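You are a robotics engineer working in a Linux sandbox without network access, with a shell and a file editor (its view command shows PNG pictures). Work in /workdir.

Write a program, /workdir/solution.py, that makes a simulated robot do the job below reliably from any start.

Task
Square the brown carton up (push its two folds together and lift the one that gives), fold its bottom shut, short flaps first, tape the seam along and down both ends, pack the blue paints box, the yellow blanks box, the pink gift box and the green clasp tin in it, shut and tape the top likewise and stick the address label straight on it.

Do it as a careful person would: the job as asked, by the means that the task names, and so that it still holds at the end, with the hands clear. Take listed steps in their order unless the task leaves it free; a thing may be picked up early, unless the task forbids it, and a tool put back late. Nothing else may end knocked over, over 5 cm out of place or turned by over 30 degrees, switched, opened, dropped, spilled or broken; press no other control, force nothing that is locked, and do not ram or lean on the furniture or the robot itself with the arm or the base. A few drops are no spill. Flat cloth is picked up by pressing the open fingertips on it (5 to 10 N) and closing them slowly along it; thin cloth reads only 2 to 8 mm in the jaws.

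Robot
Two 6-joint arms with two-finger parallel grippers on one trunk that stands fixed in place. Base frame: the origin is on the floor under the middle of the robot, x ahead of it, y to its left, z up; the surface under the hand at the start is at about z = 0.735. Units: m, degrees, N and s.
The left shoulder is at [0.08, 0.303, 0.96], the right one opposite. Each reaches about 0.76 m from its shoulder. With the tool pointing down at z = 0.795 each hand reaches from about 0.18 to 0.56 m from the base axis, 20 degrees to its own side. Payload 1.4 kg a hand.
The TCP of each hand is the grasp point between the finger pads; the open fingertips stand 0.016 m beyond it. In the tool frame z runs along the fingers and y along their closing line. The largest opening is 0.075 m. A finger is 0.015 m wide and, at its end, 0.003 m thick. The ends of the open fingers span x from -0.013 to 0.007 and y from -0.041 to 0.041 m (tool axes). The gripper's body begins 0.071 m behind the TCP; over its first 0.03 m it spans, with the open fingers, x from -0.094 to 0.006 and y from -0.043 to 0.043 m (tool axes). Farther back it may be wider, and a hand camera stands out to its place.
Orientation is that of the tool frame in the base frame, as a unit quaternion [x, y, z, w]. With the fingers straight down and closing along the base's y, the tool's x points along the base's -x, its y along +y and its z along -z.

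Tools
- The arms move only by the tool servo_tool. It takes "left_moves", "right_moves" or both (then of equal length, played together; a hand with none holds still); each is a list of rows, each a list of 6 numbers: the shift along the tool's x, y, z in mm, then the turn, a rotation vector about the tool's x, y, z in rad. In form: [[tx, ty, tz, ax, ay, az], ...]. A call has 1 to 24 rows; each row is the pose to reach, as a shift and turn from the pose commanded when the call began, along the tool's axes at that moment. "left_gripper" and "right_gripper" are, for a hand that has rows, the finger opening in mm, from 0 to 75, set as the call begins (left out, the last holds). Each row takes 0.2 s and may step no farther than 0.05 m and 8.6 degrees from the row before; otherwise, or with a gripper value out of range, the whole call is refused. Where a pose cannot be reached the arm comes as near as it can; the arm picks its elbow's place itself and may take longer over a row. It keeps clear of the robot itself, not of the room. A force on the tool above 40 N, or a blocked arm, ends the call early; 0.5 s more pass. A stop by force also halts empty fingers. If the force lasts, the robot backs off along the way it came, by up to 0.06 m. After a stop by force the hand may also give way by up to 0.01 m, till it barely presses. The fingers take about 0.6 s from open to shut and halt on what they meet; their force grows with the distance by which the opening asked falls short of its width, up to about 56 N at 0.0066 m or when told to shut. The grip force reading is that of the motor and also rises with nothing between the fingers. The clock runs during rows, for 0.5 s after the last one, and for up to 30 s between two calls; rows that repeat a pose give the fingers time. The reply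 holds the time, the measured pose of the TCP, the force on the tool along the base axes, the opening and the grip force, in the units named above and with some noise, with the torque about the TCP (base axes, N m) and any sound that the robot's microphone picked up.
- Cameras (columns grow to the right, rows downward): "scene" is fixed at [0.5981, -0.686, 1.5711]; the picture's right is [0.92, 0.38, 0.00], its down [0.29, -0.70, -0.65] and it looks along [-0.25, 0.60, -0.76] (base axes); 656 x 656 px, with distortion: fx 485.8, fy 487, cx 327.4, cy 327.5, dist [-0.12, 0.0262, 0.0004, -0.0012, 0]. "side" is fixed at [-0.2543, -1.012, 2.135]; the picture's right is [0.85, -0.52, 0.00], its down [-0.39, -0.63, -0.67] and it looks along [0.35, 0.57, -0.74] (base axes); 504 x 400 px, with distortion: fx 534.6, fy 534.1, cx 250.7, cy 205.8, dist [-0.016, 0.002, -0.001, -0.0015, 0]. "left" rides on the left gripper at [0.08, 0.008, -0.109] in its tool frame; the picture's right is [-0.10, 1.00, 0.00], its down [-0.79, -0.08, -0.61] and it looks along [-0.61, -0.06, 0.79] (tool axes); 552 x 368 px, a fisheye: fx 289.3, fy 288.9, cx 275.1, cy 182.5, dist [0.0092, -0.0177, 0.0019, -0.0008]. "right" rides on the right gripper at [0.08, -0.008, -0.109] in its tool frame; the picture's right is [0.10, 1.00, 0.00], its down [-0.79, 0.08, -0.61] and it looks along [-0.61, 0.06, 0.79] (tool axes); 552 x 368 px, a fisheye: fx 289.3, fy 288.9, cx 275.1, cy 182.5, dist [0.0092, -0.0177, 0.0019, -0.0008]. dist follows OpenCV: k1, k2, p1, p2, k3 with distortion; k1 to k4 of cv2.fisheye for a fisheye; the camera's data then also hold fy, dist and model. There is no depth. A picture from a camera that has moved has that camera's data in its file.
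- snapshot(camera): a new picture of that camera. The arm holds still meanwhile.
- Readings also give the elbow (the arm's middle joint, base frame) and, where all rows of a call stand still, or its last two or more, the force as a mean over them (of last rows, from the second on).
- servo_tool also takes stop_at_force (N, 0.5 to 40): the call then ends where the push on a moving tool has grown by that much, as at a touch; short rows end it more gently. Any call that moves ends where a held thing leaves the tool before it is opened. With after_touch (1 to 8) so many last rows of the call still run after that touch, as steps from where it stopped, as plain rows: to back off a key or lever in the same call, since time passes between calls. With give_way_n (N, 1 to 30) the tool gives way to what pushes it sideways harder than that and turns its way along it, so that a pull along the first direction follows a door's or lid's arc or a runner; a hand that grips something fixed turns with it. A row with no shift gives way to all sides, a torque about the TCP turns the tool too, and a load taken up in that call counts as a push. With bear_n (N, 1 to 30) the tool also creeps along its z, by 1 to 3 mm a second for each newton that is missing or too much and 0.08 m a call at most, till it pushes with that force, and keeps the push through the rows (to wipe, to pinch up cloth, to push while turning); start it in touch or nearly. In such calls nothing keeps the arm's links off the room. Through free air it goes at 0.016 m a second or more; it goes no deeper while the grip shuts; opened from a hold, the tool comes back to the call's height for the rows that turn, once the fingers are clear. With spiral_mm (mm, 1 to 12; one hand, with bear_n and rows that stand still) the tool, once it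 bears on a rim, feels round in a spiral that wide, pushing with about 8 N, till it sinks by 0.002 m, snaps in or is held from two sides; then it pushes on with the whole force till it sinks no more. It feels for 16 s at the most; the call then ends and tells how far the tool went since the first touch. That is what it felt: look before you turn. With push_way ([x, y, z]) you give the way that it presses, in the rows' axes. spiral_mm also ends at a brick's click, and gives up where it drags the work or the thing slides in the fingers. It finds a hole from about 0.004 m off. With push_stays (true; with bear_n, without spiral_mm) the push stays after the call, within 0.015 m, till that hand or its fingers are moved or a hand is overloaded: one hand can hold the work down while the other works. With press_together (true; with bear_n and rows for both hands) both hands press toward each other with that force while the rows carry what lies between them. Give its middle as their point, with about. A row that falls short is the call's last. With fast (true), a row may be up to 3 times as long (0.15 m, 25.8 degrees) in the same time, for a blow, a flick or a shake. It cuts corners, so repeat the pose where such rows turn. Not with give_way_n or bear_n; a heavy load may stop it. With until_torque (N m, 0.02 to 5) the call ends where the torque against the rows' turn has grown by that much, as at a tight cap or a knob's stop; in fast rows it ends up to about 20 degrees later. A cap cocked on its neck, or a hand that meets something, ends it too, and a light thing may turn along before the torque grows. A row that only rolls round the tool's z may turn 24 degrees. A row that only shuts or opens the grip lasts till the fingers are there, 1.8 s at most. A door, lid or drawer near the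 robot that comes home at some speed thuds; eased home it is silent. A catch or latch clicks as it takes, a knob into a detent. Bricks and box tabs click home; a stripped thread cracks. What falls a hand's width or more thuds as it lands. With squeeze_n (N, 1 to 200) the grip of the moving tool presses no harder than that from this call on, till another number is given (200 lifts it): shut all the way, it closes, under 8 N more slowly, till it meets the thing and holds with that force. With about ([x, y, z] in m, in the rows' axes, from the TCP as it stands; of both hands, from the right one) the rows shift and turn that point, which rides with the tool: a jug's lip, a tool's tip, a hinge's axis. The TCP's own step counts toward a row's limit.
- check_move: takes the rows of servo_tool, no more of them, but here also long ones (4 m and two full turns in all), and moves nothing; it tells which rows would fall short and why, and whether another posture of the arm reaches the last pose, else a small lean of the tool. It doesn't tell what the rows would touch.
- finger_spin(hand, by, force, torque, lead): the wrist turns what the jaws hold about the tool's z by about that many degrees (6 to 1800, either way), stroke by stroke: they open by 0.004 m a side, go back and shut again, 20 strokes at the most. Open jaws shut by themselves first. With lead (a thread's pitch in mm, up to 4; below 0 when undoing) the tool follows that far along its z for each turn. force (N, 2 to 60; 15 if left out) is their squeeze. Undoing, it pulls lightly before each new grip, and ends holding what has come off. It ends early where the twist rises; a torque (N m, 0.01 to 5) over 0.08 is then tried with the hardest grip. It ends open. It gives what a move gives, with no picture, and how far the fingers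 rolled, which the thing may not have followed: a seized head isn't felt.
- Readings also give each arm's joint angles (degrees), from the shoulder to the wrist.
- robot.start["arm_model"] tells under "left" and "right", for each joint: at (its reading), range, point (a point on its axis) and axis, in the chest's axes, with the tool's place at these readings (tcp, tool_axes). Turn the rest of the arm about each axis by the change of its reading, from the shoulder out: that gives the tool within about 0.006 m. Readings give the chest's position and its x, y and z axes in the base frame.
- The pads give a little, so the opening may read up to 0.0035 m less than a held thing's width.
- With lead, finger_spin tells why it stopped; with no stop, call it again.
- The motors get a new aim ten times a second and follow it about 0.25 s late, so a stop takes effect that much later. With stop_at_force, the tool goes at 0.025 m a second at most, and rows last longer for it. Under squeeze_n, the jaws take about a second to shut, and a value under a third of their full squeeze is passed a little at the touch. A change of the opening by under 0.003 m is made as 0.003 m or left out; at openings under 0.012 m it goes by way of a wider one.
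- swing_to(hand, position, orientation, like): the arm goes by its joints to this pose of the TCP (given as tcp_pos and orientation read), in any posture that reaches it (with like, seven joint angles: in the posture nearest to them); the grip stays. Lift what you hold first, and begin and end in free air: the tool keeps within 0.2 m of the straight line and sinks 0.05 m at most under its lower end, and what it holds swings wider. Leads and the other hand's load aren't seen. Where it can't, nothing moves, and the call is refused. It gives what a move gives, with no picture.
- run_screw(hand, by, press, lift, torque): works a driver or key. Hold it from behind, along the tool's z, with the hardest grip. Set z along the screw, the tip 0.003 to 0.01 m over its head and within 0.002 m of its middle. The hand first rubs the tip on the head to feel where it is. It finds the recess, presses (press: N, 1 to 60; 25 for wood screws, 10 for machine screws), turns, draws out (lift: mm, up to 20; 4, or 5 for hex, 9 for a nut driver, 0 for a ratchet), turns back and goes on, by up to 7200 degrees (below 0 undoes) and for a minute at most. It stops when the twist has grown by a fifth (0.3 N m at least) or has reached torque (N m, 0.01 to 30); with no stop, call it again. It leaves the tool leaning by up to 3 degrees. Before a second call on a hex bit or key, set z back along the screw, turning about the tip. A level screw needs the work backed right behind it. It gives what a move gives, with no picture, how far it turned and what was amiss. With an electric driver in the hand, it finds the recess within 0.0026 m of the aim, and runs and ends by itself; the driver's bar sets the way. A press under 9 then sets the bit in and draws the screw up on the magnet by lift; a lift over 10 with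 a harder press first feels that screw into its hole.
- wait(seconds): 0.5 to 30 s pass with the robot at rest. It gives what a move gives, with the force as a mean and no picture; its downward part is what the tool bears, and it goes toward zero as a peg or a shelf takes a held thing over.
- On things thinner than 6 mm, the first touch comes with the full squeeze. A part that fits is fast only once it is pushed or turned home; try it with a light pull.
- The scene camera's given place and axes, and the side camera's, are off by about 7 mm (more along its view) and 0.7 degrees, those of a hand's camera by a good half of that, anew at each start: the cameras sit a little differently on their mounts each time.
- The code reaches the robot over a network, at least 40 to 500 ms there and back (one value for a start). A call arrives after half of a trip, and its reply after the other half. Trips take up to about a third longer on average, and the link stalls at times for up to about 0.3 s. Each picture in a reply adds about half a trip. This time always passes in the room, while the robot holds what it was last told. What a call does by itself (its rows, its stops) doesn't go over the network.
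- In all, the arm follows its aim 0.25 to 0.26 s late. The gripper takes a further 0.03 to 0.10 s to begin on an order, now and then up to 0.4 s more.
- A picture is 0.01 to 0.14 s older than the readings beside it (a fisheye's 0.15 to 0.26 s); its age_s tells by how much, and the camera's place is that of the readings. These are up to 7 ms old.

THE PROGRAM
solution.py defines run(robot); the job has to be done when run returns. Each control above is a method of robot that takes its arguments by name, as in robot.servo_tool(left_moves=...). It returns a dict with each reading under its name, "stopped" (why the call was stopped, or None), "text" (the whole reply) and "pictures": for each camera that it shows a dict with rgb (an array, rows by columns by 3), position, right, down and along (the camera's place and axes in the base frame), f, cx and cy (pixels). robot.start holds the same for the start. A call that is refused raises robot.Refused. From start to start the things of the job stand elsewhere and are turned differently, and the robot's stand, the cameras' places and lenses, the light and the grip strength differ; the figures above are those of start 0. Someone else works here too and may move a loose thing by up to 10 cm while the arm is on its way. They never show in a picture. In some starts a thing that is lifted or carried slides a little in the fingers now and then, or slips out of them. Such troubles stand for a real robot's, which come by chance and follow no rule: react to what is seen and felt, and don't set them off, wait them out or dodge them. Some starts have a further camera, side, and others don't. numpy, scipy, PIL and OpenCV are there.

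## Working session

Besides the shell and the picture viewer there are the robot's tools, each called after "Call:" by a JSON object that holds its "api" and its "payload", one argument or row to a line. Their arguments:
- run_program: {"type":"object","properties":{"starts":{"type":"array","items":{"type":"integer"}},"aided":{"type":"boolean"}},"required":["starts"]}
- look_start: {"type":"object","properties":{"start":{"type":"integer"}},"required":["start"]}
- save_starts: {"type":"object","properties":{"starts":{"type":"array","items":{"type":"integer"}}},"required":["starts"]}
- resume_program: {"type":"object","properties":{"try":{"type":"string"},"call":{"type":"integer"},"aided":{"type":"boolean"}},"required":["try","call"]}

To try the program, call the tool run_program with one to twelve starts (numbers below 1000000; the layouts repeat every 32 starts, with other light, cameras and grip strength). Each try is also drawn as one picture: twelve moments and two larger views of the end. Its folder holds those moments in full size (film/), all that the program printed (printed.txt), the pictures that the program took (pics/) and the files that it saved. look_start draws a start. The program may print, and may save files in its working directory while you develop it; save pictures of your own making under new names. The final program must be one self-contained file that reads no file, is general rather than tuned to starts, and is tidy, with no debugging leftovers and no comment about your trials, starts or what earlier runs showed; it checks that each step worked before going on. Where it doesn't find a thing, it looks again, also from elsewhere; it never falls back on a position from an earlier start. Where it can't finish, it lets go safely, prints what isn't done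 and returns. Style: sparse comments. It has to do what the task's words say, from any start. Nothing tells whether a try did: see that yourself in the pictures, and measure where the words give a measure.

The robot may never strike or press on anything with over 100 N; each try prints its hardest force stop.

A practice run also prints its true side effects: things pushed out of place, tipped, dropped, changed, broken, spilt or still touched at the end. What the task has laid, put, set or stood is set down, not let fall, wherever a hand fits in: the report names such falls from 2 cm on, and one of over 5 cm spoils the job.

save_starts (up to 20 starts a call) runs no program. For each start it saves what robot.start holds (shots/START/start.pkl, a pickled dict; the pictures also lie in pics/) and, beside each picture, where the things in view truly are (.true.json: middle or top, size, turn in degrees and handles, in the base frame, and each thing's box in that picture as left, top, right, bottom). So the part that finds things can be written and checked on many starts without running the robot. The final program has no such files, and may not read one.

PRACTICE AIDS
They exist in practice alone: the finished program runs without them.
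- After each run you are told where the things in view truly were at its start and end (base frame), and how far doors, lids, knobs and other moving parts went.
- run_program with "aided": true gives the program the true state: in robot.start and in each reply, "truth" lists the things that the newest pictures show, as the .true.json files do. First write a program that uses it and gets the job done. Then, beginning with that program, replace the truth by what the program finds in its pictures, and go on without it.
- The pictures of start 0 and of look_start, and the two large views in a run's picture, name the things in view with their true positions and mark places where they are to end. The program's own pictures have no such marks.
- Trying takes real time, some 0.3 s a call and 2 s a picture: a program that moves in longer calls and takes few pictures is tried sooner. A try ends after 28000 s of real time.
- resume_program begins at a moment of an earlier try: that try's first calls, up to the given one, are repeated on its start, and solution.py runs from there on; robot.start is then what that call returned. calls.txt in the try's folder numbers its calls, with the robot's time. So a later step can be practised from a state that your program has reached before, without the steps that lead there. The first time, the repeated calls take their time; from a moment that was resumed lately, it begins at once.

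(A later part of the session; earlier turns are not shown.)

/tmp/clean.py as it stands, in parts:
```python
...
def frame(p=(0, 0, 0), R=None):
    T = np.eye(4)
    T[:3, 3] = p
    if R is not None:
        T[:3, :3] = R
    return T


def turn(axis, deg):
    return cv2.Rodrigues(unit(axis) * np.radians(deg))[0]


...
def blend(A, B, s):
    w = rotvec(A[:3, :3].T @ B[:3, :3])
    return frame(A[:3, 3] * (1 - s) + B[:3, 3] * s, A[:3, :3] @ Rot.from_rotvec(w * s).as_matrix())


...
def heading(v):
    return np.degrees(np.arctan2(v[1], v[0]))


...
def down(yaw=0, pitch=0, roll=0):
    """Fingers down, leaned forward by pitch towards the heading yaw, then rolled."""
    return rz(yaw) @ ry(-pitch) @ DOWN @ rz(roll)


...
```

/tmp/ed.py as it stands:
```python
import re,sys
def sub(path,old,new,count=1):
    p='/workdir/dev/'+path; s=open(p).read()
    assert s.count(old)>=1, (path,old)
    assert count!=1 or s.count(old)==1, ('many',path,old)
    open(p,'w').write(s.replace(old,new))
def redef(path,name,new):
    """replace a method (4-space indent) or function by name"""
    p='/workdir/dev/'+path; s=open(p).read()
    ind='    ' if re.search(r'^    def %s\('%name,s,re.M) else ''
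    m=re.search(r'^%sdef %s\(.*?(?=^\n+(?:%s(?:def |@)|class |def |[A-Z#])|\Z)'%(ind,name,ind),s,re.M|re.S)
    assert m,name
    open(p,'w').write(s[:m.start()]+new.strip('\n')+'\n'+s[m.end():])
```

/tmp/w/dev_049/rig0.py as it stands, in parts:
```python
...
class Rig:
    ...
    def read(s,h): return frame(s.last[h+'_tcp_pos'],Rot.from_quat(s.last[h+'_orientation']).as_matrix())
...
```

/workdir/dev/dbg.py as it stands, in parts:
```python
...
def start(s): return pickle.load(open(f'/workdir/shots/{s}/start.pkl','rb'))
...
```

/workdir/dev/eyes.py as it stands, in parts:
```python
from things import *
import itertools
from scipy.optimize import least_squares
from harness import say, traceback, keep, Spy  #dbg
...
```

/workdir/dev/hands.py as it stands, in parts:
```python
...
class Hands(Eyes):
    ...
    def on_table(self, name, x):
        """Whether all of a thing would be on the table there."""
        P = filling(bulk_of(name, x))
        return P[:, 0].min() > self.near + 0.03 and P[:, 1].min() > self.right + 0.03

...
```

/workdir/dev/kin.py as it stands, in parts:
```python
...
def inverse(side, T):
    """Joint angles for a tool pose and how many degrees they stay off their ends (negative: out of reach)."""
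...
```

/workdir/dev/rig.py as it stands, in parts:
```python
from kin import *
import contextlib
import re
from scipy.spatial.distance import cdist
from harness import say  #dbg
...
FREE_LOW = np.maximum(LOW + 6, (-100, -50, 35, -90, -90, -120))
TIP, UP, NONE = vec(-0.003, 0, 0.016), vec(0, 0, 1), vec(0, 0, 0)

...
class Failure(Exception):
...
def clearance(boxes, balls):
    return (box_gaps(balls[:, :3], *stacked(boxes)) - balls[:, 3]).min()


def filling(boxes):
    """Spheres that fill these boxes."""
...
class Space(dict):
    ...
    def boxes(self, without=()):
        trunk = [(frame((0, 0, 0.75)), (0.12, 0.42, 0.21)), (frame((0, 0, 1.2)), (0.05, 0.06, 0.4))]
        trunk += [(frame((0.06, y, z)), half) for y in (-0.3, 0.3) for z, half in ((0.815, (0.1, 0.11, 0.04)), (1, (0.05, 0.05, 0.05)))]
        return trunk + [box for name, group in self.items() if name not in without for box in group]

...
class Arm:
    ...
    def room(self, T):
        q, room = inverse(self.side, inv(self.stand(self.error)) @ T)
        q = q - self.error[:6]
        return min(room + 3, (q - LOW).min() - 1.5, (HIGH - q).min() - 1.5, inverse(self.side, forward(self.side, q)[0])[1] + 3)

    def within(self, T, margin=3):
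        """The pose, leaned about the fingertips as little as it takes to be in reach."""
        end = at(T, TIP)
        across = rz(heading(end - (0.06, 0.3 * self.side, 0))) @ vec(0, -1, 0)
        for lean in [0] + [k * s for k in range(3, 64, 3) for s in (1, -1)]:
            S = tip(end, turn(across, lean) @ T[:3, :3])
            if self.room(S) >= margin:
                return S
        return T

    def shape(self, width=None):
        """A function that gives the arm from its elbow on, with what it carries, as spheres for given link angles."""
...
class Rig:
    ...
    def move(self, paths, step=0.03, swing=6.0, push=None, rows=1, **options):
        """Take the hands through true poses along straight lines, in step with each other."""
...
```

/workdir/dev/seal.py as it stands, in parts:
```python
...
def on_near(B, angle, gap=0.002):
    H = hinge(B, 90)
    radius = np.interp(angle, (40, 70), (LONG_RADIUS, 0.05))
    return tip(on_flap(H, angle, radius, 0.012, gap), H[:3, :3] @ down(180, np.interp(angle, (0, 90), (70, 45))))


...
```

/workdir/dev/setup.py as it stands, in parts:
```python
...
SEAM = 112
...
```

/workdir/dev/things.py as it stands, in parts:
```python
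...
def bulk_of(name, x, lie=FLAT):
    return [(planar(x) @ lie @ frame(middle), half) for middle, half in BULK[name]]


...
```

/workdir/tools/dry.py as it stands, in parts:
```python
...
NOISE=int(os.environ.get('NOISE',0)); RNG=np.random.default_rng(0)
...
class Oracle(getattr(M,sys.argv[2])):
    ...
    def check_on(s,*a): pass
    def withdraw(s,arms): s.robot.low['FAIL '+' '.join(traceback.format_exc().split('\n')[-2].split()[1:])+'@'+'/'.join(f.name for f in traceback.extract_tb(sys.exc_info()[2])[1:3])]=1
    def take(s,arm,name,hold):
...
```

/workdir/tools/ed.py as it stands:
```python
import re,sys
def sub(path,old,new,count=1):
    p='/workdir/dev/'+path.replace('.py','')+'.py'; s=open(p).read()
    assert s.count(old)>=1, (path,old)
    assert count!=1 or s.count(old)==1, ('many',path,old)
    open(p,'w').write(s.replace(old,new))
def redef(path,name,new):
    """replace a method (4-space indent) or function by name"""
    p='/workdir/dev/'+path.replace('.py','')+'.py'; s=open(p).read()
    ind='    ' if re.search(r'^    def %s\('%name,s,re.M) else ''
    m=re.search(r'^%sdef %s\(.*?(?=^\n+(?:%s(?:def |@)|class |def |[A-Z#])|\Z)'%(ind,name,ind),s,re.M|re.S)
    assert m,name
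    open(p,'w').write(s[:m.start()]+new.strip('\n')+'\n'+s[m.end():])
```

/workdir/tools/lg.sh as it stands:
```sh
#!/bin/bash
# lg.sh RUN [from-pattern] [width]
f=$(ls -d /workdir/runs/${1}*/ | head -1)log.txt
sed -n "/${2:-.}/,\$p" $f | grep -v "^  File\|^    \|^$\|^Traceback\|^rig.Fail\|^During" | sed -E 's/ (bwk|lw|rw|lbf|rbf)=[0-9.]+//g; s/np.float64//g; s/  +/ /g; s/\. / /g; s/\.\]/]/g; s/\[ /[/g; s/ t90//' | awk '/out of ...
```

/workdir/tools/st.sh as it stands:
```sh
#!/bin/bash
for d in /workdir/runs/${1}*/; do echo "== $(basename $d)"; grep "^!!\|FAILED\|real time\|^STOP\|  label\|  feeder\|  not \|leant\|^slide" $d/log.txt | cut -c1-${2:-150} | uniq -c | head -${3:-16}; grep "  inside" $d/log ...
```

```bash
cd /workdir && sed -i "s/for f in traceback.extract_tb(sys.exc_info()\[2\])\[1:3\])\]=1/for f in traceback.extract_tb(sys.exc_info()[2])[1:3])+':%d'%traceback.extract_tb(sys.exc_info()[2])[-2].lineno]=1/" tools/dry.py && export OMP_NUM_THREADS=1 OPENBLAS_NUM_THREADS=1; (NOISE=1 python3 tools/dry.py work Job "$(cat /tmp/all.txt)" > /tmp/n1.txt 2>&1 &) ; NOISE=2 timeout 570 python3 tools/dry.py work Job "$(cat /tmp/all.txt)" > /tmp/n2.txt 2>&1; cat /tmp/n1.txt /tmp/n2.txt | sed -E 's/shut_short:.:arm=-[0-9]+ //g; s/peel_label:l:fixed=-[0-9] //; s/ [0-9]+s\/[0-9]+s//' | awk 'NF>1' | cut -c1-260
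```

```text
2 FAIL the right hand cannot reach there@tape_end/shut_long:205=1 
5 stand_up:r:trunk=-15 
6 lower_to:r:fixed=-9 
7 FAIL the right hand cannot reach there@tape_end/shut_long:205=1 
9 FAIL a place is out of reach@tape_end/shut_long:195=1 shut_long:r:off=-78 
11 FAIL the right hand cannot reach there@tape_end/shut_long:205=1 
14 FAIL the right hand cannot reach there@tape_end/shut_long:205=1 
15 FAIL the right hand cannot reach there@tape_end/shut_long:205=1 
16 FAIL the right hand cannot reach there@tape_end/shut_long:205=1 
17 stand_up:r:trunk=-12 
18 FAIL the right hand cannot reach there@tape_end/shut_long:205=1 
19 stand_up:r:trunk=-23 lower_to:r:fixed=-14 
26 take:l:fixed=1 FAIL the right hand cannot reach there@tape_end/rub_down:333=1 
29 FAIL the right hand cannot reach there@tape_end/shut_long:205=1 
31 FAIL the right hand cannot reach there@tape_end/shut_long:205=1 
0 FAIL the right hand cannot reach there@tape_end/shut_long:205=1 
1 FAIL the right hand cannot reach there@tape_end/shut_long:205=1 FAIL a place is out of reach@tape_end/shut_long:195=1 
5 stand_up:r:trunk=-22 
6 FAIL the right hand cannot reach there@tape_end/rub_down:333=1 lower_to:r:fixed=-9 
8 FAIL the right hand cannot reach there@tape_end/shut_long:205=1 
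9 FAIL the right hand cannot reach there@tape_end/shut_long:205=1 
12 FAIL the right hand cannot reach there@tape_end/shut_long:205=1 
15 FAIL the right hand cannot reach there@tape_end/shut_long:205=1 
16 FAIL the pink gift box cannot be taken@stow/fetch:107=1 FAIL the right hand cannot reach there@tape_end/shut_long:205=1 
19 stand_up:r:trunk=-23 lower_to:r:fixed=-14 
23 FAIL the right hand cannot reach there@tape_end/shut_long:205=1 
26 take:l:fixed=1 
```

```bash
cd /workdir && sed -n '195p;205p;333p' dev/seal.py | cut -c1-150; python3 - <<'E'
import sys; sys.path.insert(0,'/workdir/dev')
from work import *
np.set_printoptions(precision=0,suppress=True,linewidth=200)
for z in (0.127,0.052):
  for dx,dy,da in ((0,0,0),(-.02,0,0),(0,-.02,0),(0,.02,0),(0,0,10),(0,0,-10),(-.02,-.02,-10),(-.02,-.02,10)):
    B=frame((.43+dx,dy,TABLE+z),rz(SEAM+da))
    print(z,dx,dy,da,*[inverse(-1,on_near(B,a,g))[0] for a,g in ((-15,.025),(-2,.025),(-2,.002),(45,.002),(90,.002))])
E
```

```text
        self.travel({L: L.within(round_far(B, far) @ frame((0, 0, -0.065))), R: R.within(up(pinning, 0.075)) if packed else on_near(B, near, 0.025)},
            self.move({R: R.within(up(pinning, 0.033) @ frame((0, 0, -0.07)))}, push={R: NONE})
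            self.move({R: [up(T, 0.012), T]}, step=0.012, jaws={R: width})
0.127 0 0 0 [ 57. -19. 151. -17. -32.  13.] [ 55. -18. 148. -17. -31.  13.] [ 52. -13. 144. -19. -28.  11.] [ 46.  -0. 126.  -1. -20.  13.] [ 43.  11. 115.  12. -15.  15.]
0.127 -0.02 0 0 [ 61. -22. 152. -15. -36.  16.] [ 59. -21. 149. -14. -35.  15.] [ 56. -16. 146. -17. -32.  13.] [ 49.  -3. 129.  -0. -22.  15.] [ 45.   8. 118.  12. -16.  17.]
0.127 0 -0.02 0 [ 54. -24. 154. -16. -30.  12.] [ 52. -22. 151. -16. -28.  11.] [ 49. -17. 147. -18. -25.  10.] [ 43.  -3. 129.  -2. -18.  12.] [ 41.   8. 118.  11. -13.  13.]
0.127 0 0.02 0 [ 59. -15. 147. -18. -35.  15.] [ 58. -13. 145. -17. -33.  14.] [ 55.  -9. 141. -19. -31.  12.] [ 48.   3. 123.  -0. -22.  15.] [ 45.  14. 111.  13. -16.  17.]
0.127 0 0 10 [ 45. -24. 154. -20. -12.   4.] [ 44. -22. 151. -19. -12.   4.] [ 43. -16. 147. -21. -10.   4.] [ 41.  -2. 128.  -4.  -7.   5.] [ 40.  10. 116.   9.  -5.   5.]
0.127 0 0 -10 [ 65. -11. 143. -10. -49.  25.] [ 63. -10. 141. -10. -47.  23.] [ 59.  -7. 138. -13. -44.  20.] [ 51.   3. 122.   4. -32.  23.] [ 46.  13. 111.  16. -24.  26.]
0.127 -0.02 -0.02 -10 [ 68. -18. 147.  -6. -51.  27.] [ 65. -17. 145.  -7. -49.  25.] [ 61. -13. 143. -11. -45.  21.] [ 51.  -3. 128.   5. -32.  24.] [ 46.   7. 118.  15. -24.  26.]
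0.127 -0.02 -0.02 10 [ 45. -34. 159. -15. -12.   4.] [ 44. -31. 156. -15. -11.   4.] [ 43. -24. 152. -18. -10.   4.] [ 40.  -8. 134.  -3.  -7.   4.] [ 39.   4. 123.   9.  -5.   5.]
0.052 0 0 0 [ 57.  -2. 161. -45. -32.  13.] [ 55.  -2. 158. -43. -31.  13.] [ 52.   2. 154. -43. -28.  11.] [ 46.  10. 136. -20. -20.  13.] [ 43.  19. 123.  -5. -15.  15.]
0.052 -0.02 0 0 [ 61.  -5. 162. -43. -36.  16.] [ 59.  -5. 160. -41. -35.  15.] [ 56.  -0. 156. -42. -32.  13.] [ 49.   7. 139. -20. -22.  15.] [ 45.  17. 127.  -6. -16.  17.]
0.052 0 -0.02 0 [ 54.  -6. 164. -45. -30.  12.] [ 52.  -5. 161. -43. -28.  11.] [ 49.  -1. 157. -44. -25.  10.] [ 43.   7. 139. -21. -18.  12.] [ 41.  17. 127.  -7. -13.  13.]
0.052 0 0.02 0 [ 59.   2. 157. -44. -35.  15.] [ 58.   2. 154. -42. -33.  14.] [ 55.   5. 150. -42. -31.  12.] [ 48.  12. 132. -19. -22.  15.] [ 45.  22. 119.  -4. -16.  17.]
0.052 0 0 10 [ 45.  -5. 165. -50. -12.   4.] [ 44.  -5. 162. -47. -12.   4.] [ 43.   0. 157. -47. -10.   4.] [ 41.   8. 138. -23.  -7.   5.] [ 40.  18. 125.  -8.  -5.   5.]
0.052 0 0 -10 [ 65.   3. 152. -34. -49.  25.] [ 63.   3. 150. -33. -47.  23.] [ 59.   6. 147. -35. -44.  20.] [ 51.  12. 131. -14. -32.  23.] [ 46.  21. 120.  -0. -24.  26.]
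0.052 -0.02 -0.02 -10 [ 68.  -3. 157. -32. -51.  27.] [ 65.  -3. 155. -31. -49.  25.] [ 61.   1. 153. -34. -45.  21.] [ 51.   7. 138. -15. -32.  24.] [ 46.  16. 127.  -2. -24.  26.]
0.052 -0.02 -0.02 10 [ 45. -13. 171. -47. -12.   4.] [ 44. -12. 168. -45. -11.   4.] [ 43.  -6. 163. -46. -10.   4.] [ 40.   3. 144. -24.  -7.   4.] [ 39.  13. 132. -10.  -5.   5.]
```

```bash
cd /workdir && python3 - <<'E'
import sys; sys.path.insert(0,'/workdir/dev')
from work import *
from vt import start
np.set_printoptions(precision=0,suppress=True,linewidth=250)
R=Arm('right',-1,start(0)); R.error=R.error*0
z=.052
for dx,dy,da in ((0,0,0),(-.02,0,0),(0,-.02,0),(0,.02,0),(0,0,10),(0,0,-10),(-.02,-.02,-10),(-.02,-.02,10),(.02,-.02,10),(.07,-.02,10)):
    B=frame((.43+dx,dy,TABLE+z),rz(SEAM+da))
    P0=B @ tip((-0.065, 0.02, 0.042), down(0, 45)); P=R.within(P0); Q=up(P, 0.033) @ frame((0, 0, -0.07)); W=R.within(Q)
    print(dx,dy,da,*['%s %d'%(inverse(-1,T)[0],R.room(T)) for T in (P0,P,Q,W)],[round(R.room(blend(P,W,s))) for s in (.25,.5,.75)])
E
```

```text
0 0 0 [ 19.  44.  80.  59.  45. -95.] 19 [ 19.  44.  80.  59.  45. -95.] 19 [  12.   44.   62.   84.   44. -104.] 0 [  12.   40.   67.   79.   45. -104.] 5 [17, 15, 11]
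-0.02 0 0 [ 20.  40.  88.  55.  45. -93.] 21 [ 20.  40.  88.  55.  45. -93.] 21 [  13.   38.   71.   80.   44. -103.] 4 [  13.   38.   71.   80.   44. -103.] 4 [19, 16, 11]
0 -0.02 0 [ 16.  44.  81.  61.  45. -98.] 16 [ 16.  44.  81.  61.  45. -98.] 16 [  10.   43.   63.   86.   44. -107.] -1 [   9.   40.   68.   81.   44. -108.] 3 [14, 12, 9]
0 0.02 0 [ 21.  45.  79.  57.  45. -91.] 23 [ 21.  45.  79.  57.  45. -91.] 23 [  15.   44.   61.   82.   45. -100.] 2 [  15.   41.   67.   77.   45. -101.] 7 [21, 18, 13]
0 0 10 [  19.   55.   61.   77.   43. -108.] 6 [  19.   55.   61.   77.   43. -108.] 6 [  13.   65.   24.  110.   42. -116.] -25 [  13.   65.   24.  110.   42. -116.] -25 [1, -6, -14]
0 0 -10 [ 19.  36.  95.  42.  45. -80.] 34 [ 19.  36.  95.  42.  45. -80.] 34 [ 12.  31.  83.  66.  45. -90.] 18 [ 12.  31.  83.  66.  45. -90.] 18 [32, 30, 25]
-0.02 -0.02 -10 [ 17.  31. 102.  41.  45. -82.] 32 [ 17.  31. 102.  41.  45. -82.] 32 [ 10.  26.  90.  66.  45. -93.] 18 [ 10.  26.  90.  66.  45. -93.] 18 [30, 27, 24]
-0.02 -0.02 10 [  17.   49.   73.   73.   43. -111.] 3 [  17.   49.   73.   73.   43. -111.] 3 [  11.   52.   48.  100.   41. -118.] -15 [  11.   52.   48.  100.   41. -118.] -15 [2, -1, -8]
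0.02 -0.02 10 [  16.   60.   52.   84.   43. -112.] 0 [  16.   60.   52.   84.   43. -112.] 0 [  10.   65.   24.  111.   41. -120.] -26 [  10.   65.   24.  111.   41. -120.] -26 [-7, -15, -24]
0.07 -0.02 10 [  14.   75.   24.   99.   42. -114.] -27 [  14.   75.   24.   99.   42. -114.] -27 [   9.   67.   24.  110.   41. -121.] -80 [   9.   67.   24.  110.   41. -121.] -80 [-39, -52, -65]
```

```bash
cd /workdir && python3 - <<'E'
exec(open('tools/ed.py').read())
redef('rig','within','''
    def within(self, T, margin=3):
        """The pose, leaned and if need be turned about the fingertips as little as it takes to be in reach."""
        end = at(T, TIP)
        across = rz(heading(end - (0.06, 0.3 * self.side, 0))) @ vec(0, -1, 0)
        for lean, yaw in CONCESSIONS:
            S = tip(end, turn(across, lean) @ rz(yaw) @ T[:3, :3])
            if self.room(S) >= margin:
                return S
        return T
''')
sub('rig','''TIP, UP, NONE =''','''CONCESSIONS = [(lean, 0) for lean in sorted(range(63, -64, -3), key=abs)]
CONCESSIONS += sorted(itertools.product(range(-24, 25, 4), (-18, -12, -6, 6, 12, 18)), key=lambda pair: np.hypot(*pair))
TIP, UP, NONE =''')
sub('rig','import contextlib\n','import contextlib\nimport itertools\n')
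sub('eyes','import itertools\n','')
sub('seal','''            self.move({R: R.within(up(pinning, 0.033) @ frame((0, 0, -0.07)))}, push={R: NONE})''','''            self.move({R: [R.within(up(pinning, 0.033 * s) @ frame((0, 0, -0.07 * s))) for s in (0.5, 1)]}, push={R: NONE})''')
E
export OMP_NUM_THREADS=1 OPENBLAS_NUM_THREADS=1; (NOISE=1 python3 tools/dry.py work Job "$(cat /tmp/all.txt)" 2 7 9 11 14 15 18 26 > /tmp/n1.txt 2>&1 &) ; NOISE=2 timeout 570 python3 tools/dry.py work Job "$(cat /tmp/all.txt)" 0 1 6 8 9 12 16 23 > /tmp/n2.txt 2>&1; sleep 10; cat /tmp/n1.txt /tmp/n2.txt | sed -E 's/shut_short:.:arm=-[0-9]+ //g; s/peel_label:l:fixed=-[0-9] //; s/ [0-9]+s\/[0-9]+s//' | cut -c1-260
```

```text
2 
7 
9 
11 
14 
15 
18 
26 take:l:fixed=1 
0 
1 
6 lower_to:r:fixed=-9 
8 
9 
12 
16 FAIL the pink gift box cannot be taken@stow/fetch:107=1 
23 
```

```bash
cd /workdir && grep -l "not where it was\|was moved" runs/0[5-9]*/log.txt | while read f; do echo $f $(grep "^!!.*\(not where it was\|was moved\)" $f | cut -c1-110 | head -3); done | head -30
```

```text
runs/059_start37/log.txt !! get_bearings () the carton was moved !! get_bearings () the carton was moved !! get_bearings () the carton was moved
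runs/059_start61/log.txt !! get_bearings () the carton was moved
runs/069_start98/log.txt !! stow ('pink',) the pink gift box is not where it was
runs/072_start102/log.txt !! get_bearings () the carton was moved
runs/072_start104/log.txt !! restage ('pink',) the pink gift box is not where it was
runs/075_start225/log.txt !! stow ('blue',) the blue paints box is not where it was
runs/082_start132/log.txt !! stow ('yellow',) the yellow blanks box is not where it was !! move_gun (array([ 0.686, -0.16 , 18.483]),) the tape gun is not where it was !! move_gun (array([ 0.686, -0.16 , 18.483]),) the tape gun is not where it was
runs/089_start51/log.txt !! restage ('pink',) the pink gift box is not where it was
```

```bash
cd /workdir && cat >> tools/oracle_more.py <<'E'
if NOISE>2:
    _take=Oracle.take
    def _t(s,arm,name,hold):
        d=s.robot
        if not hasattr(d,'victim'): d.victim=RNG.choice(['gun','blue','yellow','pink','green'])
        if name==d.victim:
            d.victim=None
            for _ in range(200):
                x=s.seen[name]+np.r_[(rz(RNG.uniform(0,360))[:2,0])*RNG.uniform(.05,.1),RNG.uniform(-20,20)]
                if s.on_table(name,x) and clearance(s.space.boxes((name,)),filling(bulk_of(name,x)))>.012 and np.hypot(x[0]-.08,abs(x[1])-.3)<.66:
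                    d.low['moved %s to %s'%(name,x.round(2))]=0; s.seen[name],s.space[name]=x,bulk_of(name,x); raise Failure('moved')
        _take(s,arm,name,hold)
    Oracle.take=_t
E
export OMP_NUM_THREADS=1 OPENBLAS_NUM_THREADS=1; (NOISE=3 python3 tools/dry.py work Job "$(cat /tmp/all.txt)" > /tmp/n1.txt 2>&1 &) ; NOISE=4 timeout 575 python3 tools/dry.py work Job "$(cat /tmp/all.txt)" > /tmp/n2.txt 2>&1; cat /tmp/n1.txt /tmp/n2.txt | sed -E 's/shut_short:.:arm=-[0-9]+ //g; s/peel_label:l:fixed=-[0-9] //; s/ [0-9]+s\/[0-9]+s//; s/FAIL moved\S* //; s/  +/ /g' | grep "FAIL\|EXC\|=-" | cut -c1-330; wc -l /tmp/n?.txt
```

```text
5 moved gun to [ 0.55 -0.39 13.88]=0 stand_up:r:trunk=-23 
6 moved pink to [ 0.48 0.5 103.64]=0 lower_to:r:fixed=-9 
19 stand_up:r:trunk=-13 moved blue to [ 0.46 0.41 119.5 ]=0 lower_to:r:fixed=-14 
5 moved pink to [ 0.45 0.2 155.25]=0 stand_up:r:trunk=-16 
6 moved blue to [ 0.54 0.35 157.46]=0 lower_to:r:fixed=-9 
19 stand_up:r:trunk=-14 lower_to:r:fixed=-14 
  31 /tmp/n1.txt
  32 /tmp/n2.txt
  63 total
```

```bash
cd /workdir && sleep 15; pgrep -f dry.py; python3 tools/build.py dbg
```

```text
(no output)
```

Call:
{"api": "run_program", "payload": {
  "starts": [238,246,247,248],
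  "aided": true
}}

```text
start 238: the program ran to its end; ended at 1938 s after 934 calls; force stops 1, the hardest at 40 N; side effects: none; picture: runs/101_start238/film.png
truly, at the start (base frame, m): blue paints box middle [0.406, 0.406, 0.754], turned -120.0 degrees; brown carton inside top [0.406, 0.082, 0.813], turned -100.0 degrees; yellow blanks box middle [0.3, 0.365, 0.752], turned -73.0 degrees; pink gift box middle [0.38, 0.259, 0.749], turned 30.0 degrees; green clasp tin middle [0.337, -0.492, 0.752], turned 91.0 degrees; address label middle [0.628, 0.213, 0.81], turned -99.0 degrees; brown carton back bottom flap middle [0.337, -0.058, 0.746], turned to 0.0 degrees (shut 90.0, open 0.0); brown carton right bottom flap middle [0.335, -0.093, 0.739], turned to -0.0 degrees (shut 90.0, open 0.0); brown carton back wall middle [0.424, -0.073, 0.746], turned to 178.0 degrees (shut 90.0, open 0.0); brown carton front bottom flap middle [0.362, 0.09, 0.737], turned to 0.0 degrees (shut 90.0, open 0.0); brown carton left bottom flap middle [0.372, 0.124, 0.743], turned to 0.0 degrees (shut 90.0, open 0.0); brown carton right wall middle [0.418, -0.108, 0.739], turned to 2.0 degrees (shut 90.0, open 0.0); brown carton left wall middle [0.456, 0.109, 0.743], turned to 2.0 degrees (shut 90.0, open 0.0); brown carton back top flap middle [0.512, -0.088, 0.746], turned to 0.0 degrees (shut 90.0, open 0.0); brown carton right top flap middle [0.502, -0.122, 0.739], turned to -0.0 degrees (shut 90.0, open 0.0); brown carton left top flap middle [0.539, 0.095, 0.743], turned to 0.0 degrees (shut 90.0, open 0.0)
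truly, at the end (base frame, m): brown carton middle [0.357, -0.028, 0.787], turned 113.0 degrees; address label middle [0.456, 0.014, 0.84], turned -159.0 degrees; brown carton right top flap middle [0.398, 0.067, 0.834], turned to 89.9 degrees (shut 90.0, open 0.0); brown carton right wall middle [0.385, 0.103, 0.787], turned to 91.8 degrees (shut 90.0, open 0.0); brown carton front top flap middle [0.392, -0.013, 0.838], turned to 89.8 degrees (shut 90.0, open 0.0); brown carton back top flap middle [0.465, 0.013, 0.838], turned to 90.2 degrees (shut 90.0, open 0.0); brown carton back wall middle [0.5, 0.028, 0.787], turned to 88.2 degrees (shut 90.0, open 0.0)
truly, parts that move: brown carton back bottom flap turns from 90 (shut) to 0 (open) degrees: 0 at the start, -16.1 to 90.4 on the way, 90 at the end; brown carton right bottom flap turns from 90 (shut) to 0 (open) degrees: -0 at the start, -0 to 172 on the way, 89.7 at the end; brown carton back wall turns from 90 (shut) to 0 (open) degrees: 178 at the start, 45 to 178 on the way, 88.2 at the end; brown carton front bottom flap turns from 90 (shut) to 0 (open) degrees: 0 at the start, -7.9 to 90.4 on the way, 90 at the end; brown carton left bottom flap turns from 90 (shut) to 0 (open) degrees: 0 at the start, 0 to 172 on the way, 89.7 at the end; brown carton right wall turns from 90 (shut) to 0 (open) degrees: 2 at the start, 2 to 135 on the way, 91.8 at the end; brown carton left wall turns from 90 (shut) to 0 (open) degrees: 2 at the start, 2 to 135 on the way, 91.8 at the end; brown carton back top flap turns from 90 (shut) to 0 (open) degrees: 0 at the start, -17.9 to 90.4 on the way, 90.2 at the end
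The carton is packed, sealed and labelled.

start 246: the program ran to its end; ended at 1710 s after 964 calls; force stops 1, the hardest at 40 N; side effects: none; picture: runs/101_start246/film.png
truly, at the start (base frame, m): brown carton middle [0.473, 0.074, 0.737], turned -90.0 degrees; blue paints box middle [0.409, 0.487, 0.754], turned -75.0 degrees; brown carton inside top [0.428, 0.074, 0.813], turned -90.0 degrees; yellow blanks box middle [0.362, 0.227, 0.752], turned -163.0 degrees; pink gift box middle [0.481, 0.277, 0.749], turned -109.0 degrees; green clasp tin middle [0.326, -0.423, 0.752], turned 27.0 degrees; address label middle [0.608, 0.334, 0.81], turned -90.0 degrees; brown carton left bottom flap middle [0.388, 0.109, 0.743], turned to 0.0 degrees (shut 90.0, open 0.0); brown carton left wall middle [0.473, 0.109, 0.743], turned to 2.0 degrees (shut 90.0, open 0.0); brown carton back bottom flap middle [0.384, -0.076, 0.746], turned to 0.0 degrees (shut 90.0, open 0.0); brown carton front bottom flap middle [0.384, 0.074, 0.737], turned to 0.0 degrees (shut 90.0, open 0.0); brown carton right bottom flap middle [0.388, -0.111, 0.739], turned to -0.0 degrees (shut 90.0, open 0.0); brown carton left top flap middle [0.558, 0.109, 0.743], turned to 0.0 degrees (shut 90.0, open 0.0); brown carton back wall middle [0.473, -0.076, 0.746], turned to 178.0 degrees (shut 90.0, open 0.0); brown carton right wall middle [0.473, -0.111, 0.739], turned to 2.0 degrees (shut 90.0, open 0.0); label feeder middle [0.634, 0.334, 0.772], turned -90.0 degrees
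truly, at the end (base frame, m): brown carton middle [0.366, -0.029, 0.787], turned 114.0 degrees; address label middle [0.459, 0.013, 0.84], turned -157.0 degrees; brown carton right top flap middle [0.407, 0.067, 0.834], turned to 90.0 degrees (shut 90.0, open 0.0); red tape gun middle [0.496, -0.306, 0.764], turned 2.0 degrees; brown carton front top flap middle [0.401, -0.014, 0.838], turned to 90.0 degrees (shut 90.0, open 0.0); brown carton back top flap middle [0.473, 0.013, 0.838], turned to 90.3 degrees (shut 90.0, open 0.0); brown carton back wall middle [0.508, 0.028, 0.787], turned to 88.3 degrees (shut 90.0, open 0.0); label feeder middle [0.634, 0.334, 0.772], turned -90.0 degrees; brown carton left top flap middle [0.468, -0.067, 0.832], turned to 92.8 degrees (shut 90.0, open 0.0); brown carton left wall middle [0.482, -0.103, 0.787], turned to 91.7 degrees (shut 90.0, open 0.0)
truly, parts that move: brown carton left bottom flap turns from 90 (shut) to 0 (open) degrees: 0 at the start, 0 to 172 on the way, 89.7 at the end; brown carton left wall turns from 90 (shut) to 0 (open) degrees: 2 at the start, 2 to 135 on the way, 91.7 at the end; brown carton back bottom flap turns from 90 (shut) to 0 (open) degrees: 0 at the start, -15.5 to 90.5 on the way, 90 at the end; brown carton front bottom flap turns from 90 (shut) to 0 (open) degrees: 0 at the start, -6.9 to 90.4 on the way, 90 at the end; brown carton right bottom flap turns from 90 (shut) to 0 (open) degrees: -0 at the start, -0 to 172 on the way, 89.7 at the end; brown carton left top flap turns from 90 (shut) to 0 (open) degrees: 0 at the start, 0 to 172 on the way, 92.8 at the end; brown carton back wall turns from 90 (shut) to 0 (open) degrees: 178 at the start, 45 to 178 on the way, 88.3 at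 the end; brown carton right wall turns from 90 (shut) to 0 (open) degrees: 2 at the start, 2 to 135 on the way, 91.7 at the end
The carton is packed, sealed and labelled.

start 247: the program ran to its end; ended at 1653 s after 867 calls; force stops 0; side effects: none; picture: runs/101_start247/film.png
truly, at the start (base frame, m): brown carton middle [0.423, 0.124, 0.737], turned -90.0 degrees; blue paints box middle [0.436, 0.464, 0.754], turned -56.0 degrees; brown carton inside top [0.378, 0.124, 0.813], turned -90.0 degrees; yellow blanks box middle [0.332, 0.394, 0.752], turned -49.0 degrees; pink gift box middle [0.406, 0.295, 0.749], turned -15.0 degrees; green clasp tin middle [0.317, -0.45, 0.752], turned 175.0 degrees; address label middle [0.558, 0.384, 0.81], turned -90.0 degrees; brown carton back bottom flap middle [0.334, -0.026, 0.746], turned to 0.0 degrees (shut 90.0, open 0.0); brown carton right bottom flap middle [0.338, -0.061, 0.739], turned to -0.0 degrees (shut 90.0, open 0.0); brown carton front bottom flap middle [0.334, 0.124, 0.737], turned to 0.0 degrees (shut 90.0, open 0.0); brown carton back wall middle [0.423, -0.026, 0.746], turned to 178.0 degrees (shut 90.0, open 0.0); brown carton left bottom flap middle [0.338, 0.159, 0.743], turned to 0.0 degrees (shut 90.0, open 0.0); brown carton right wall middle [0.423, -0.061, 0.739], turned to 2.0 degrees (shut 90.0, open 0.0); brown carton left wall middle [0.423, 0.159, 0.743], turned to 2.0 degrees (shut 90.0, open 0.0); brown carton back top flap middle [0.512, -0.026, 0.746], turned to 0.0 degrees (shut 90.0, open 0.0); brown carton right top flap middle [0.508, -0.061, 0.739], turned to -0.0 degrees (shut 90.0, open 0.0)
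truly, at the end (base frame, m): brown carton middle [0.356, -0.026, 0.787], turned 112.0 degrees; address label middle [0.457, 0.011, 0.84], turned -158.0 degrees; brown carton right top flap middle [0.4, 0.069, 0.834], turned to 89.9 degrees (shut 90.0, open 0.0); brown carton front top flap middle [0.392, -0.011, 0.838], turned to 90.1 degrees (shut 90.0, open 0.0); brown carton back top flap middle [0.465, 0.014, 0.838], turned to 90.2 degrees (shut 90.0, open 0.0); label feeder middle [0.584, 0.384, 0.772], turned -90.0 degrees; brown carton back wall middle [0.5, 0.028, 0.787], turned to 88.6 degrees (shut 90.0, open 0.0)
truly, parts that move: brown carton back bottom flap turns from 90 (shut) to 0 (open) degrees: 0 at the start, -14.6 to 90.5 on the way, 90 at the end; brown carton right bottom flap turns from 90 (shut) to 0 (open) degrees: -0 at the start, -0 to 172 on the way, 89.7 at the end; brown carton front bottom flap turns from 90 (shut) to 0 (open) degrees: 0 at the start, -7.6 to 90.4 on the way, 90 at the end; brown carton back wall turns from 90 (shut) to 0 (open) degrees: 178 at the start, 45 to 178 on the way, 88.6 at the end; brown carton left bottom flap turns from 90 (shut) to 0 (open) degrees: 0 at the start, 0 to 170.7 on the way, 89.7 at the end; brown carton right wall turns from 90 (shut) to 0 (open) degrees: 2 at the start, 2 to 135 on the way, 91.4 at the end; brown carton left wall turns from 90 (shut) to 0 (open) degrees: 2 at the start, 2 to 135 on the way, 91.4 at the end; brown carton back top flap turns from 90 (shut) to 0 (open) degrees: 0 at the start, -16 to 90.4 on the way, 90.2 at the end
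The carton is packed, sealed and labelled.

start 248: the program ran to its end; ended at 1483 s after 933 calls; force stops 0; side effects: none; picture: runs/101_start248/film.png
truly, at the start (base frame, m): brown carton middle [0.325, 0.142, 0.737], turned -62.0 degrees; blue paints box middle [0.364, 0.427, 0.754], turned 12.0 degrees; brown carton inside top [0.285, 0.121, 0.813], turned -62.0 degrees; yellow blanks box middle [0.266, 0.319, 0.752], turned -20.0 degrees; pink gift box middle [0.344, 0.573, 0.749], turned -10.0 degrees; green clasp tin middle [0.35, -0.384, 0.752], turned -20.0 degrees; address label middle [0.544, 0.443, 0.81], turned -96.0 degrees; brown carton back bottom flap middle [0.316, -0.032, 0.746], turned to 0.0 degrees (shut 90.0, open 0.0); brown carton front bottom flap middle [0.246, 0.101, 0.737], turned to 0.0 degrees (shut 90.0, open 0.0); brown carton left bottom flap middle [0.233, 0.133, 0.743], turned to 0.0 degrees (shut 90.0, open 0.0); brown carton back wall middle [0.394, 0.009, 0.746], turned to 178.0 degrees (shut 90.0, open 0.0); brown carton right bottom flap middle [0.335, -0.062, 0.739], turned to -0.0 degrees (shut 90.0, open 0.0); brown carton left wall middle [0.309, 0.173, 0.743], turned to 2.0 degrees (shut 90.0, open 0.0); brown carton right wall middle [0.411, -0.022, 0.739], turned to 2.0 degrees (shut 90.0, open 0.0); brown carton back top flap middle [0.473, 0.05, 0.746], turned to 0.0 degrees (shut 90.0, open 0.0); brown carton front top flap middle [0.404, 0.183, 0.737], turned to 0.0 degrees (shut 90.0, open 0.0)
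truly, at the end (base frame, m): brown carton middle [0.363, -0.026, 0.787], turned 112.0 degrees; address label middle [0.544, 0.443, 0.81], turned -96.0 degrees; red tape gun middle [0.301, -0.348, 0.764], turned -79.0 degrees; brown carton right top flap middle [0.406, 0.071, 0.834], turned to 90.0 degrees (shut 90.0, open 0.0); brown carton left top flap middle [0.463, -0.066, 0.833], turned to 91.6 degrees (shut 90.0, open 0.0); brown carton front top flap middle [0.398, -0.012, 0.838], turned to 90.2 degrees (shut 90.0, open 0.0); brown carton left wall middle [0.477, -0.101, 0.787], turned to 90.3 degrees (shut 90.0, open 0.0); brown carton back top flap middle [0.47, 0.017, 0.838], turned to 90.3 degrees (shut 90.0, open 0.0); label feeder middle [0.57, 0.44, 0.772], turned -96.0 degrees; brown carton back wall middle [0.506, 0.031, 0.787], turned to 89.7 degrees (shut 90.0, open 0.0)
truly, parts that move: brown carton back bottom flap turns from 90 (shut) to 0 (open) degrees: 0 at the start, -15.5 to 90.5 on the way, 90 at the end; brown carton front bottom flap turns from 90 (shut) to 0 (open) degrees: 0 at the start, -7.9 to 90.4 on the way, 90 at the end; brown carton left bottom flap turns from 90 (shut) to 0 (open) degrees: 0 at the start, 0 to 171 on the way, 89.7 at the end; brown carton back wall turns from 90 (shut) to 0 (open) degrees: 178 at the start, 45 to 178 on the way, 89.7 at the end; brown carton right bottom flap turns from 90 (shut) to 0 (open) degrees: -0 at the start, -0 to 172 on the way, 89.7 at the end; brown carton left wall turns from 90 (shut) to 0 (open) degrees: 2 at the start, 2 to 135 on the way, 90.3 at the end; brown carton right wall turns from 90 (shut) to 0 (open) degrees: 2 at the start, 2 to 135 on the way, 90.3 at the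 end; brown carton back top flap turns from 90 (shut) to 0 (open) degrees: 0 at the start, -17.9 to 90.4 on the way, 90.3 at the end
Stopped because the tape gun is not where it was. Not done: putting the tape gun back; labelling.
```

```bash
cd /workdir; tools/st.sh 101 170 22; tools/lg.sh 101_start248 "putting the tape gun" 170 50
```

```text
== 101_start238
      1 !! restage ('pink',) the pink gift box is not held well
      1   not pink (array([ 0.409,  0.236, 25.737]), np.float64(0.28), 27, np.float64(0.94))
      1 !! restage ('pink',) the pink gift box is not where it was
      1 STOP stopped in row 8 (left hand): the force on the tool passed its limit at 40 N (the readings are from after the stop); the commanded pose is now the measured one
      1 !! square_up () the force on the tool passed its limit at 40 N (the readings are from after the stop)
      1   [227] servo_tool None ['the right forearm leant on something, up to 7 N']
      1   [228] servo_tool None ['the right forearm leant on something, up to 4 N']
      1   feeder 0.016119675695829627 1.0
      1   label [ 0.002 -0.032] -2.1173965390865988 1.0 76 0.9787234042553191
      1 real time 2023
blue 80 yellow 58 pink 77 green 39 
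== 101_start246
      1   not gun (array([ 0.58 , -0.41 , 63.948]), np.float64(0.34), 54, np.float64(0.75))
      1   not gun (array([ 0.577, -0.416, 64.415]), np.float64(0.38), 62, np.float64(0.77))
      1 STOP stopped in row 2 (right hand): the force on the tool passed its limit at 40 N (the readings are from after the stop); the commanded pose is now the measured one
      1 !! tape_end (-0.02,) the force on the tool passed its limit at 40 N (the readings are from after the stop)
      1   feeder 0.07970351385218756 1.0
      1   label [ 0.003 -0.025] -1.0585489899426506 1.0 78 0.975609756097561
      1 real time 1899
blue 56 yellow 32 pink 27 green 38 
== 101_start247
      1 !! stow ('yellow',) a fingertip came down on the yellow blanks box
      1   not yellow (array([  0.336,   0.37 , -58.801]), np.float64(0.21), 24, np.float64(0.99))
      1 !! stow ('yellow',) the yellow blanks box is not where it was
      1   feeder 0.05254357238965375 1.0
      1   label [-0.002 -0.03 ] 0.2772532855931331 1.0 82 0.9777777777777777
      1 real time 1819
blue 106 yellow 65 pink 69 green 38 
== 101_start248
      1   not pink (array([ 0.336,  0.572, -8.857]), np.float64(0.91), 20, np.float64(0.96))
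      1   not pink (array([  0.345,  -0.234, -78.333]), np.float64(0.02), 1, np.float64(0.98))
      1   not pink (array([ 0.336,  0.572, -8.914]), np.float64(0.95), 21, np.float64(0.96))
      1   not gun (array([  0.303,  -0.384, -81.242]), np.float64(0.43), 62, np.float64(0.68))
      1   not yellow (array([  0.234,   0.318, -28.466]), np.float64(0.0), 0, np.float64(0.99))
      1 !! stow ('yellow',) the yellow blanks box is not where it was
      1   not gun (array([  0.316,  -0.405, -78.927]), np.float64(0.36), 55, np.float64(0.71))
      1 !! move_gun (array([ 0.5  , -0.201, 11.752]),) the tape gun is not where it was
      1   not gun (array([  0.316,  -0.393, -78.685]), np.float64(0.35), 52, np.float64(0.7))
      1 !! move_gun (array([ 0.5  , -0.201, 11.752]),) the tape gun is not where it was
      1   not gun (array([  0.314,  -0.385, -78.731]), np.float64(0.48), 73, np.float64(0.71))
      1 !! move_gun (array([ 0.5  , -0.201, 11.752]),) the tape gun is not where it was
      1   not gun (array([  0.315,  -0.397, -78.868]), np.float64(0.36), 54, np.float64(0.71))
      1 !! move_gun (array([ 0.5  , -0.201, 11.752]),) the tape gun is not where it was
      1 FAILED putting the tape gun back the tape gun is not where it was Traceback (most recent call last):
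      1   not gun (array([  0.318,  -0.406, -78.997]), np.float64(0.26), 41, np.float64(0.73))
      1 !! move_gun (array([ 0.5  , -0.201, 11.752]),) the tape gun is not where it was
      1   not gun (array([  0.314,  -0.384, -78.777]), np.float64(0.49), 74, np.float64(0.71))
      1 !! move_gun (array([ 0.5  , -0.201, 11.752]),) the tape gun is not where it was
      1   not gun (array([  0.314,  -0.384, -78.805]), np.float64(0.48), 74, np.float64(0.71))
      1 !! move_gun (array([ 0.5  , -0.201, 11.752]),) the tape gun is not where it was
      1   not gun (array([  0.316,  -0.393, -78.726]), np.float64(0.34), 52, np.float64(0.7))
blue 88 yellow 73 pink 82 green 39 
##### putting the tape gun back 862
 not gun (array([0.316, -0.405, -78.927]), (0.36), 55, (0.71))
869 saw gun [0.313 -0.382 -78.978] 0.93/286 err [-4.5 0.2 0 ]
!! move_gun (array([0.5 , -0.201, 11.752]),) the tape gun is not where it was
 not gun (array([0.316, -0.393, -78.685]), (0.35), 52, (0.7))
877 saw gun [0.313 -0.382 -78.971] 0.93/285 err [-4.5 0.1 0 ]
!! move_gun (array([0.5 , -0.201, 11.752]),) the tape gun is not where it was
 not gun (array([0.314, -0.385, -78.731]), (0.48), 73, (0.71))
885 saw gun [0.313 -0.382 -78.982] 0.94/289 err [-4.5 0.2 0 ]
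!! move_gun (array([0.5 , -0.201, 11.752]),) the tape gun is not where it was
 not gun (array([0.315, -0.397, -78.868]), (0.36), 54, (0.71))
894 saw gun [0.313 -0.382 -78.989] 0.93/286 err [-4.5 0.1 0 ]
!! move_gun (array([0.5 , -0.201, 11.752]),) the tape gun is not where it was
FAILED putting the tape gun back the tape gun is not where it was Traceback (most recent call last):
 not gun (array([0.318, -0.406, -78.997]), (0.26), 41, (0.73))
904 saw gun [0.313 -0.382 -78.974] 0.94/291 err [-4.4 0.2 0 ]
!! move_gun (array([0.5 , -0.201, 11.752]),) the tape gun is not where it was
le))
 not gun (array([0.314, -0.384, -78.777]), (0.49), 74, (0.71))
913 saw gun [0.313 -0.382 -78.941] 0.94/288 err [-4.4 0.2 0.1]
!! move_gun (array([0.5 , -0.201, 11.752]),) the tape gun is not where it was
le))
 not gun (array([0.314, -0.384, -78.805]), (0.48), 74, (0.71))
921 saw gun [0.313 -0.382 -78.969] 0.94/288 err [-4.5 0.2 0 ]
!! move_gun (array([0.5 , -0.201, 11.752]),) the tape gun is not where it was
le))
 not gun (array([0.316, -0.393, -78.726]), (0.34), 52, (0.7))
929 saw gun [0.313 -0.382 -78.974] 0.94/288 err [-4.5 0.2 0 ]
!! move_gun (array([0.5 , -0.201, 11.752]),) the tape gun is not where it was
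le))
!! return_gun () the tape gun is not where it was
not where it was
real time 1680
```

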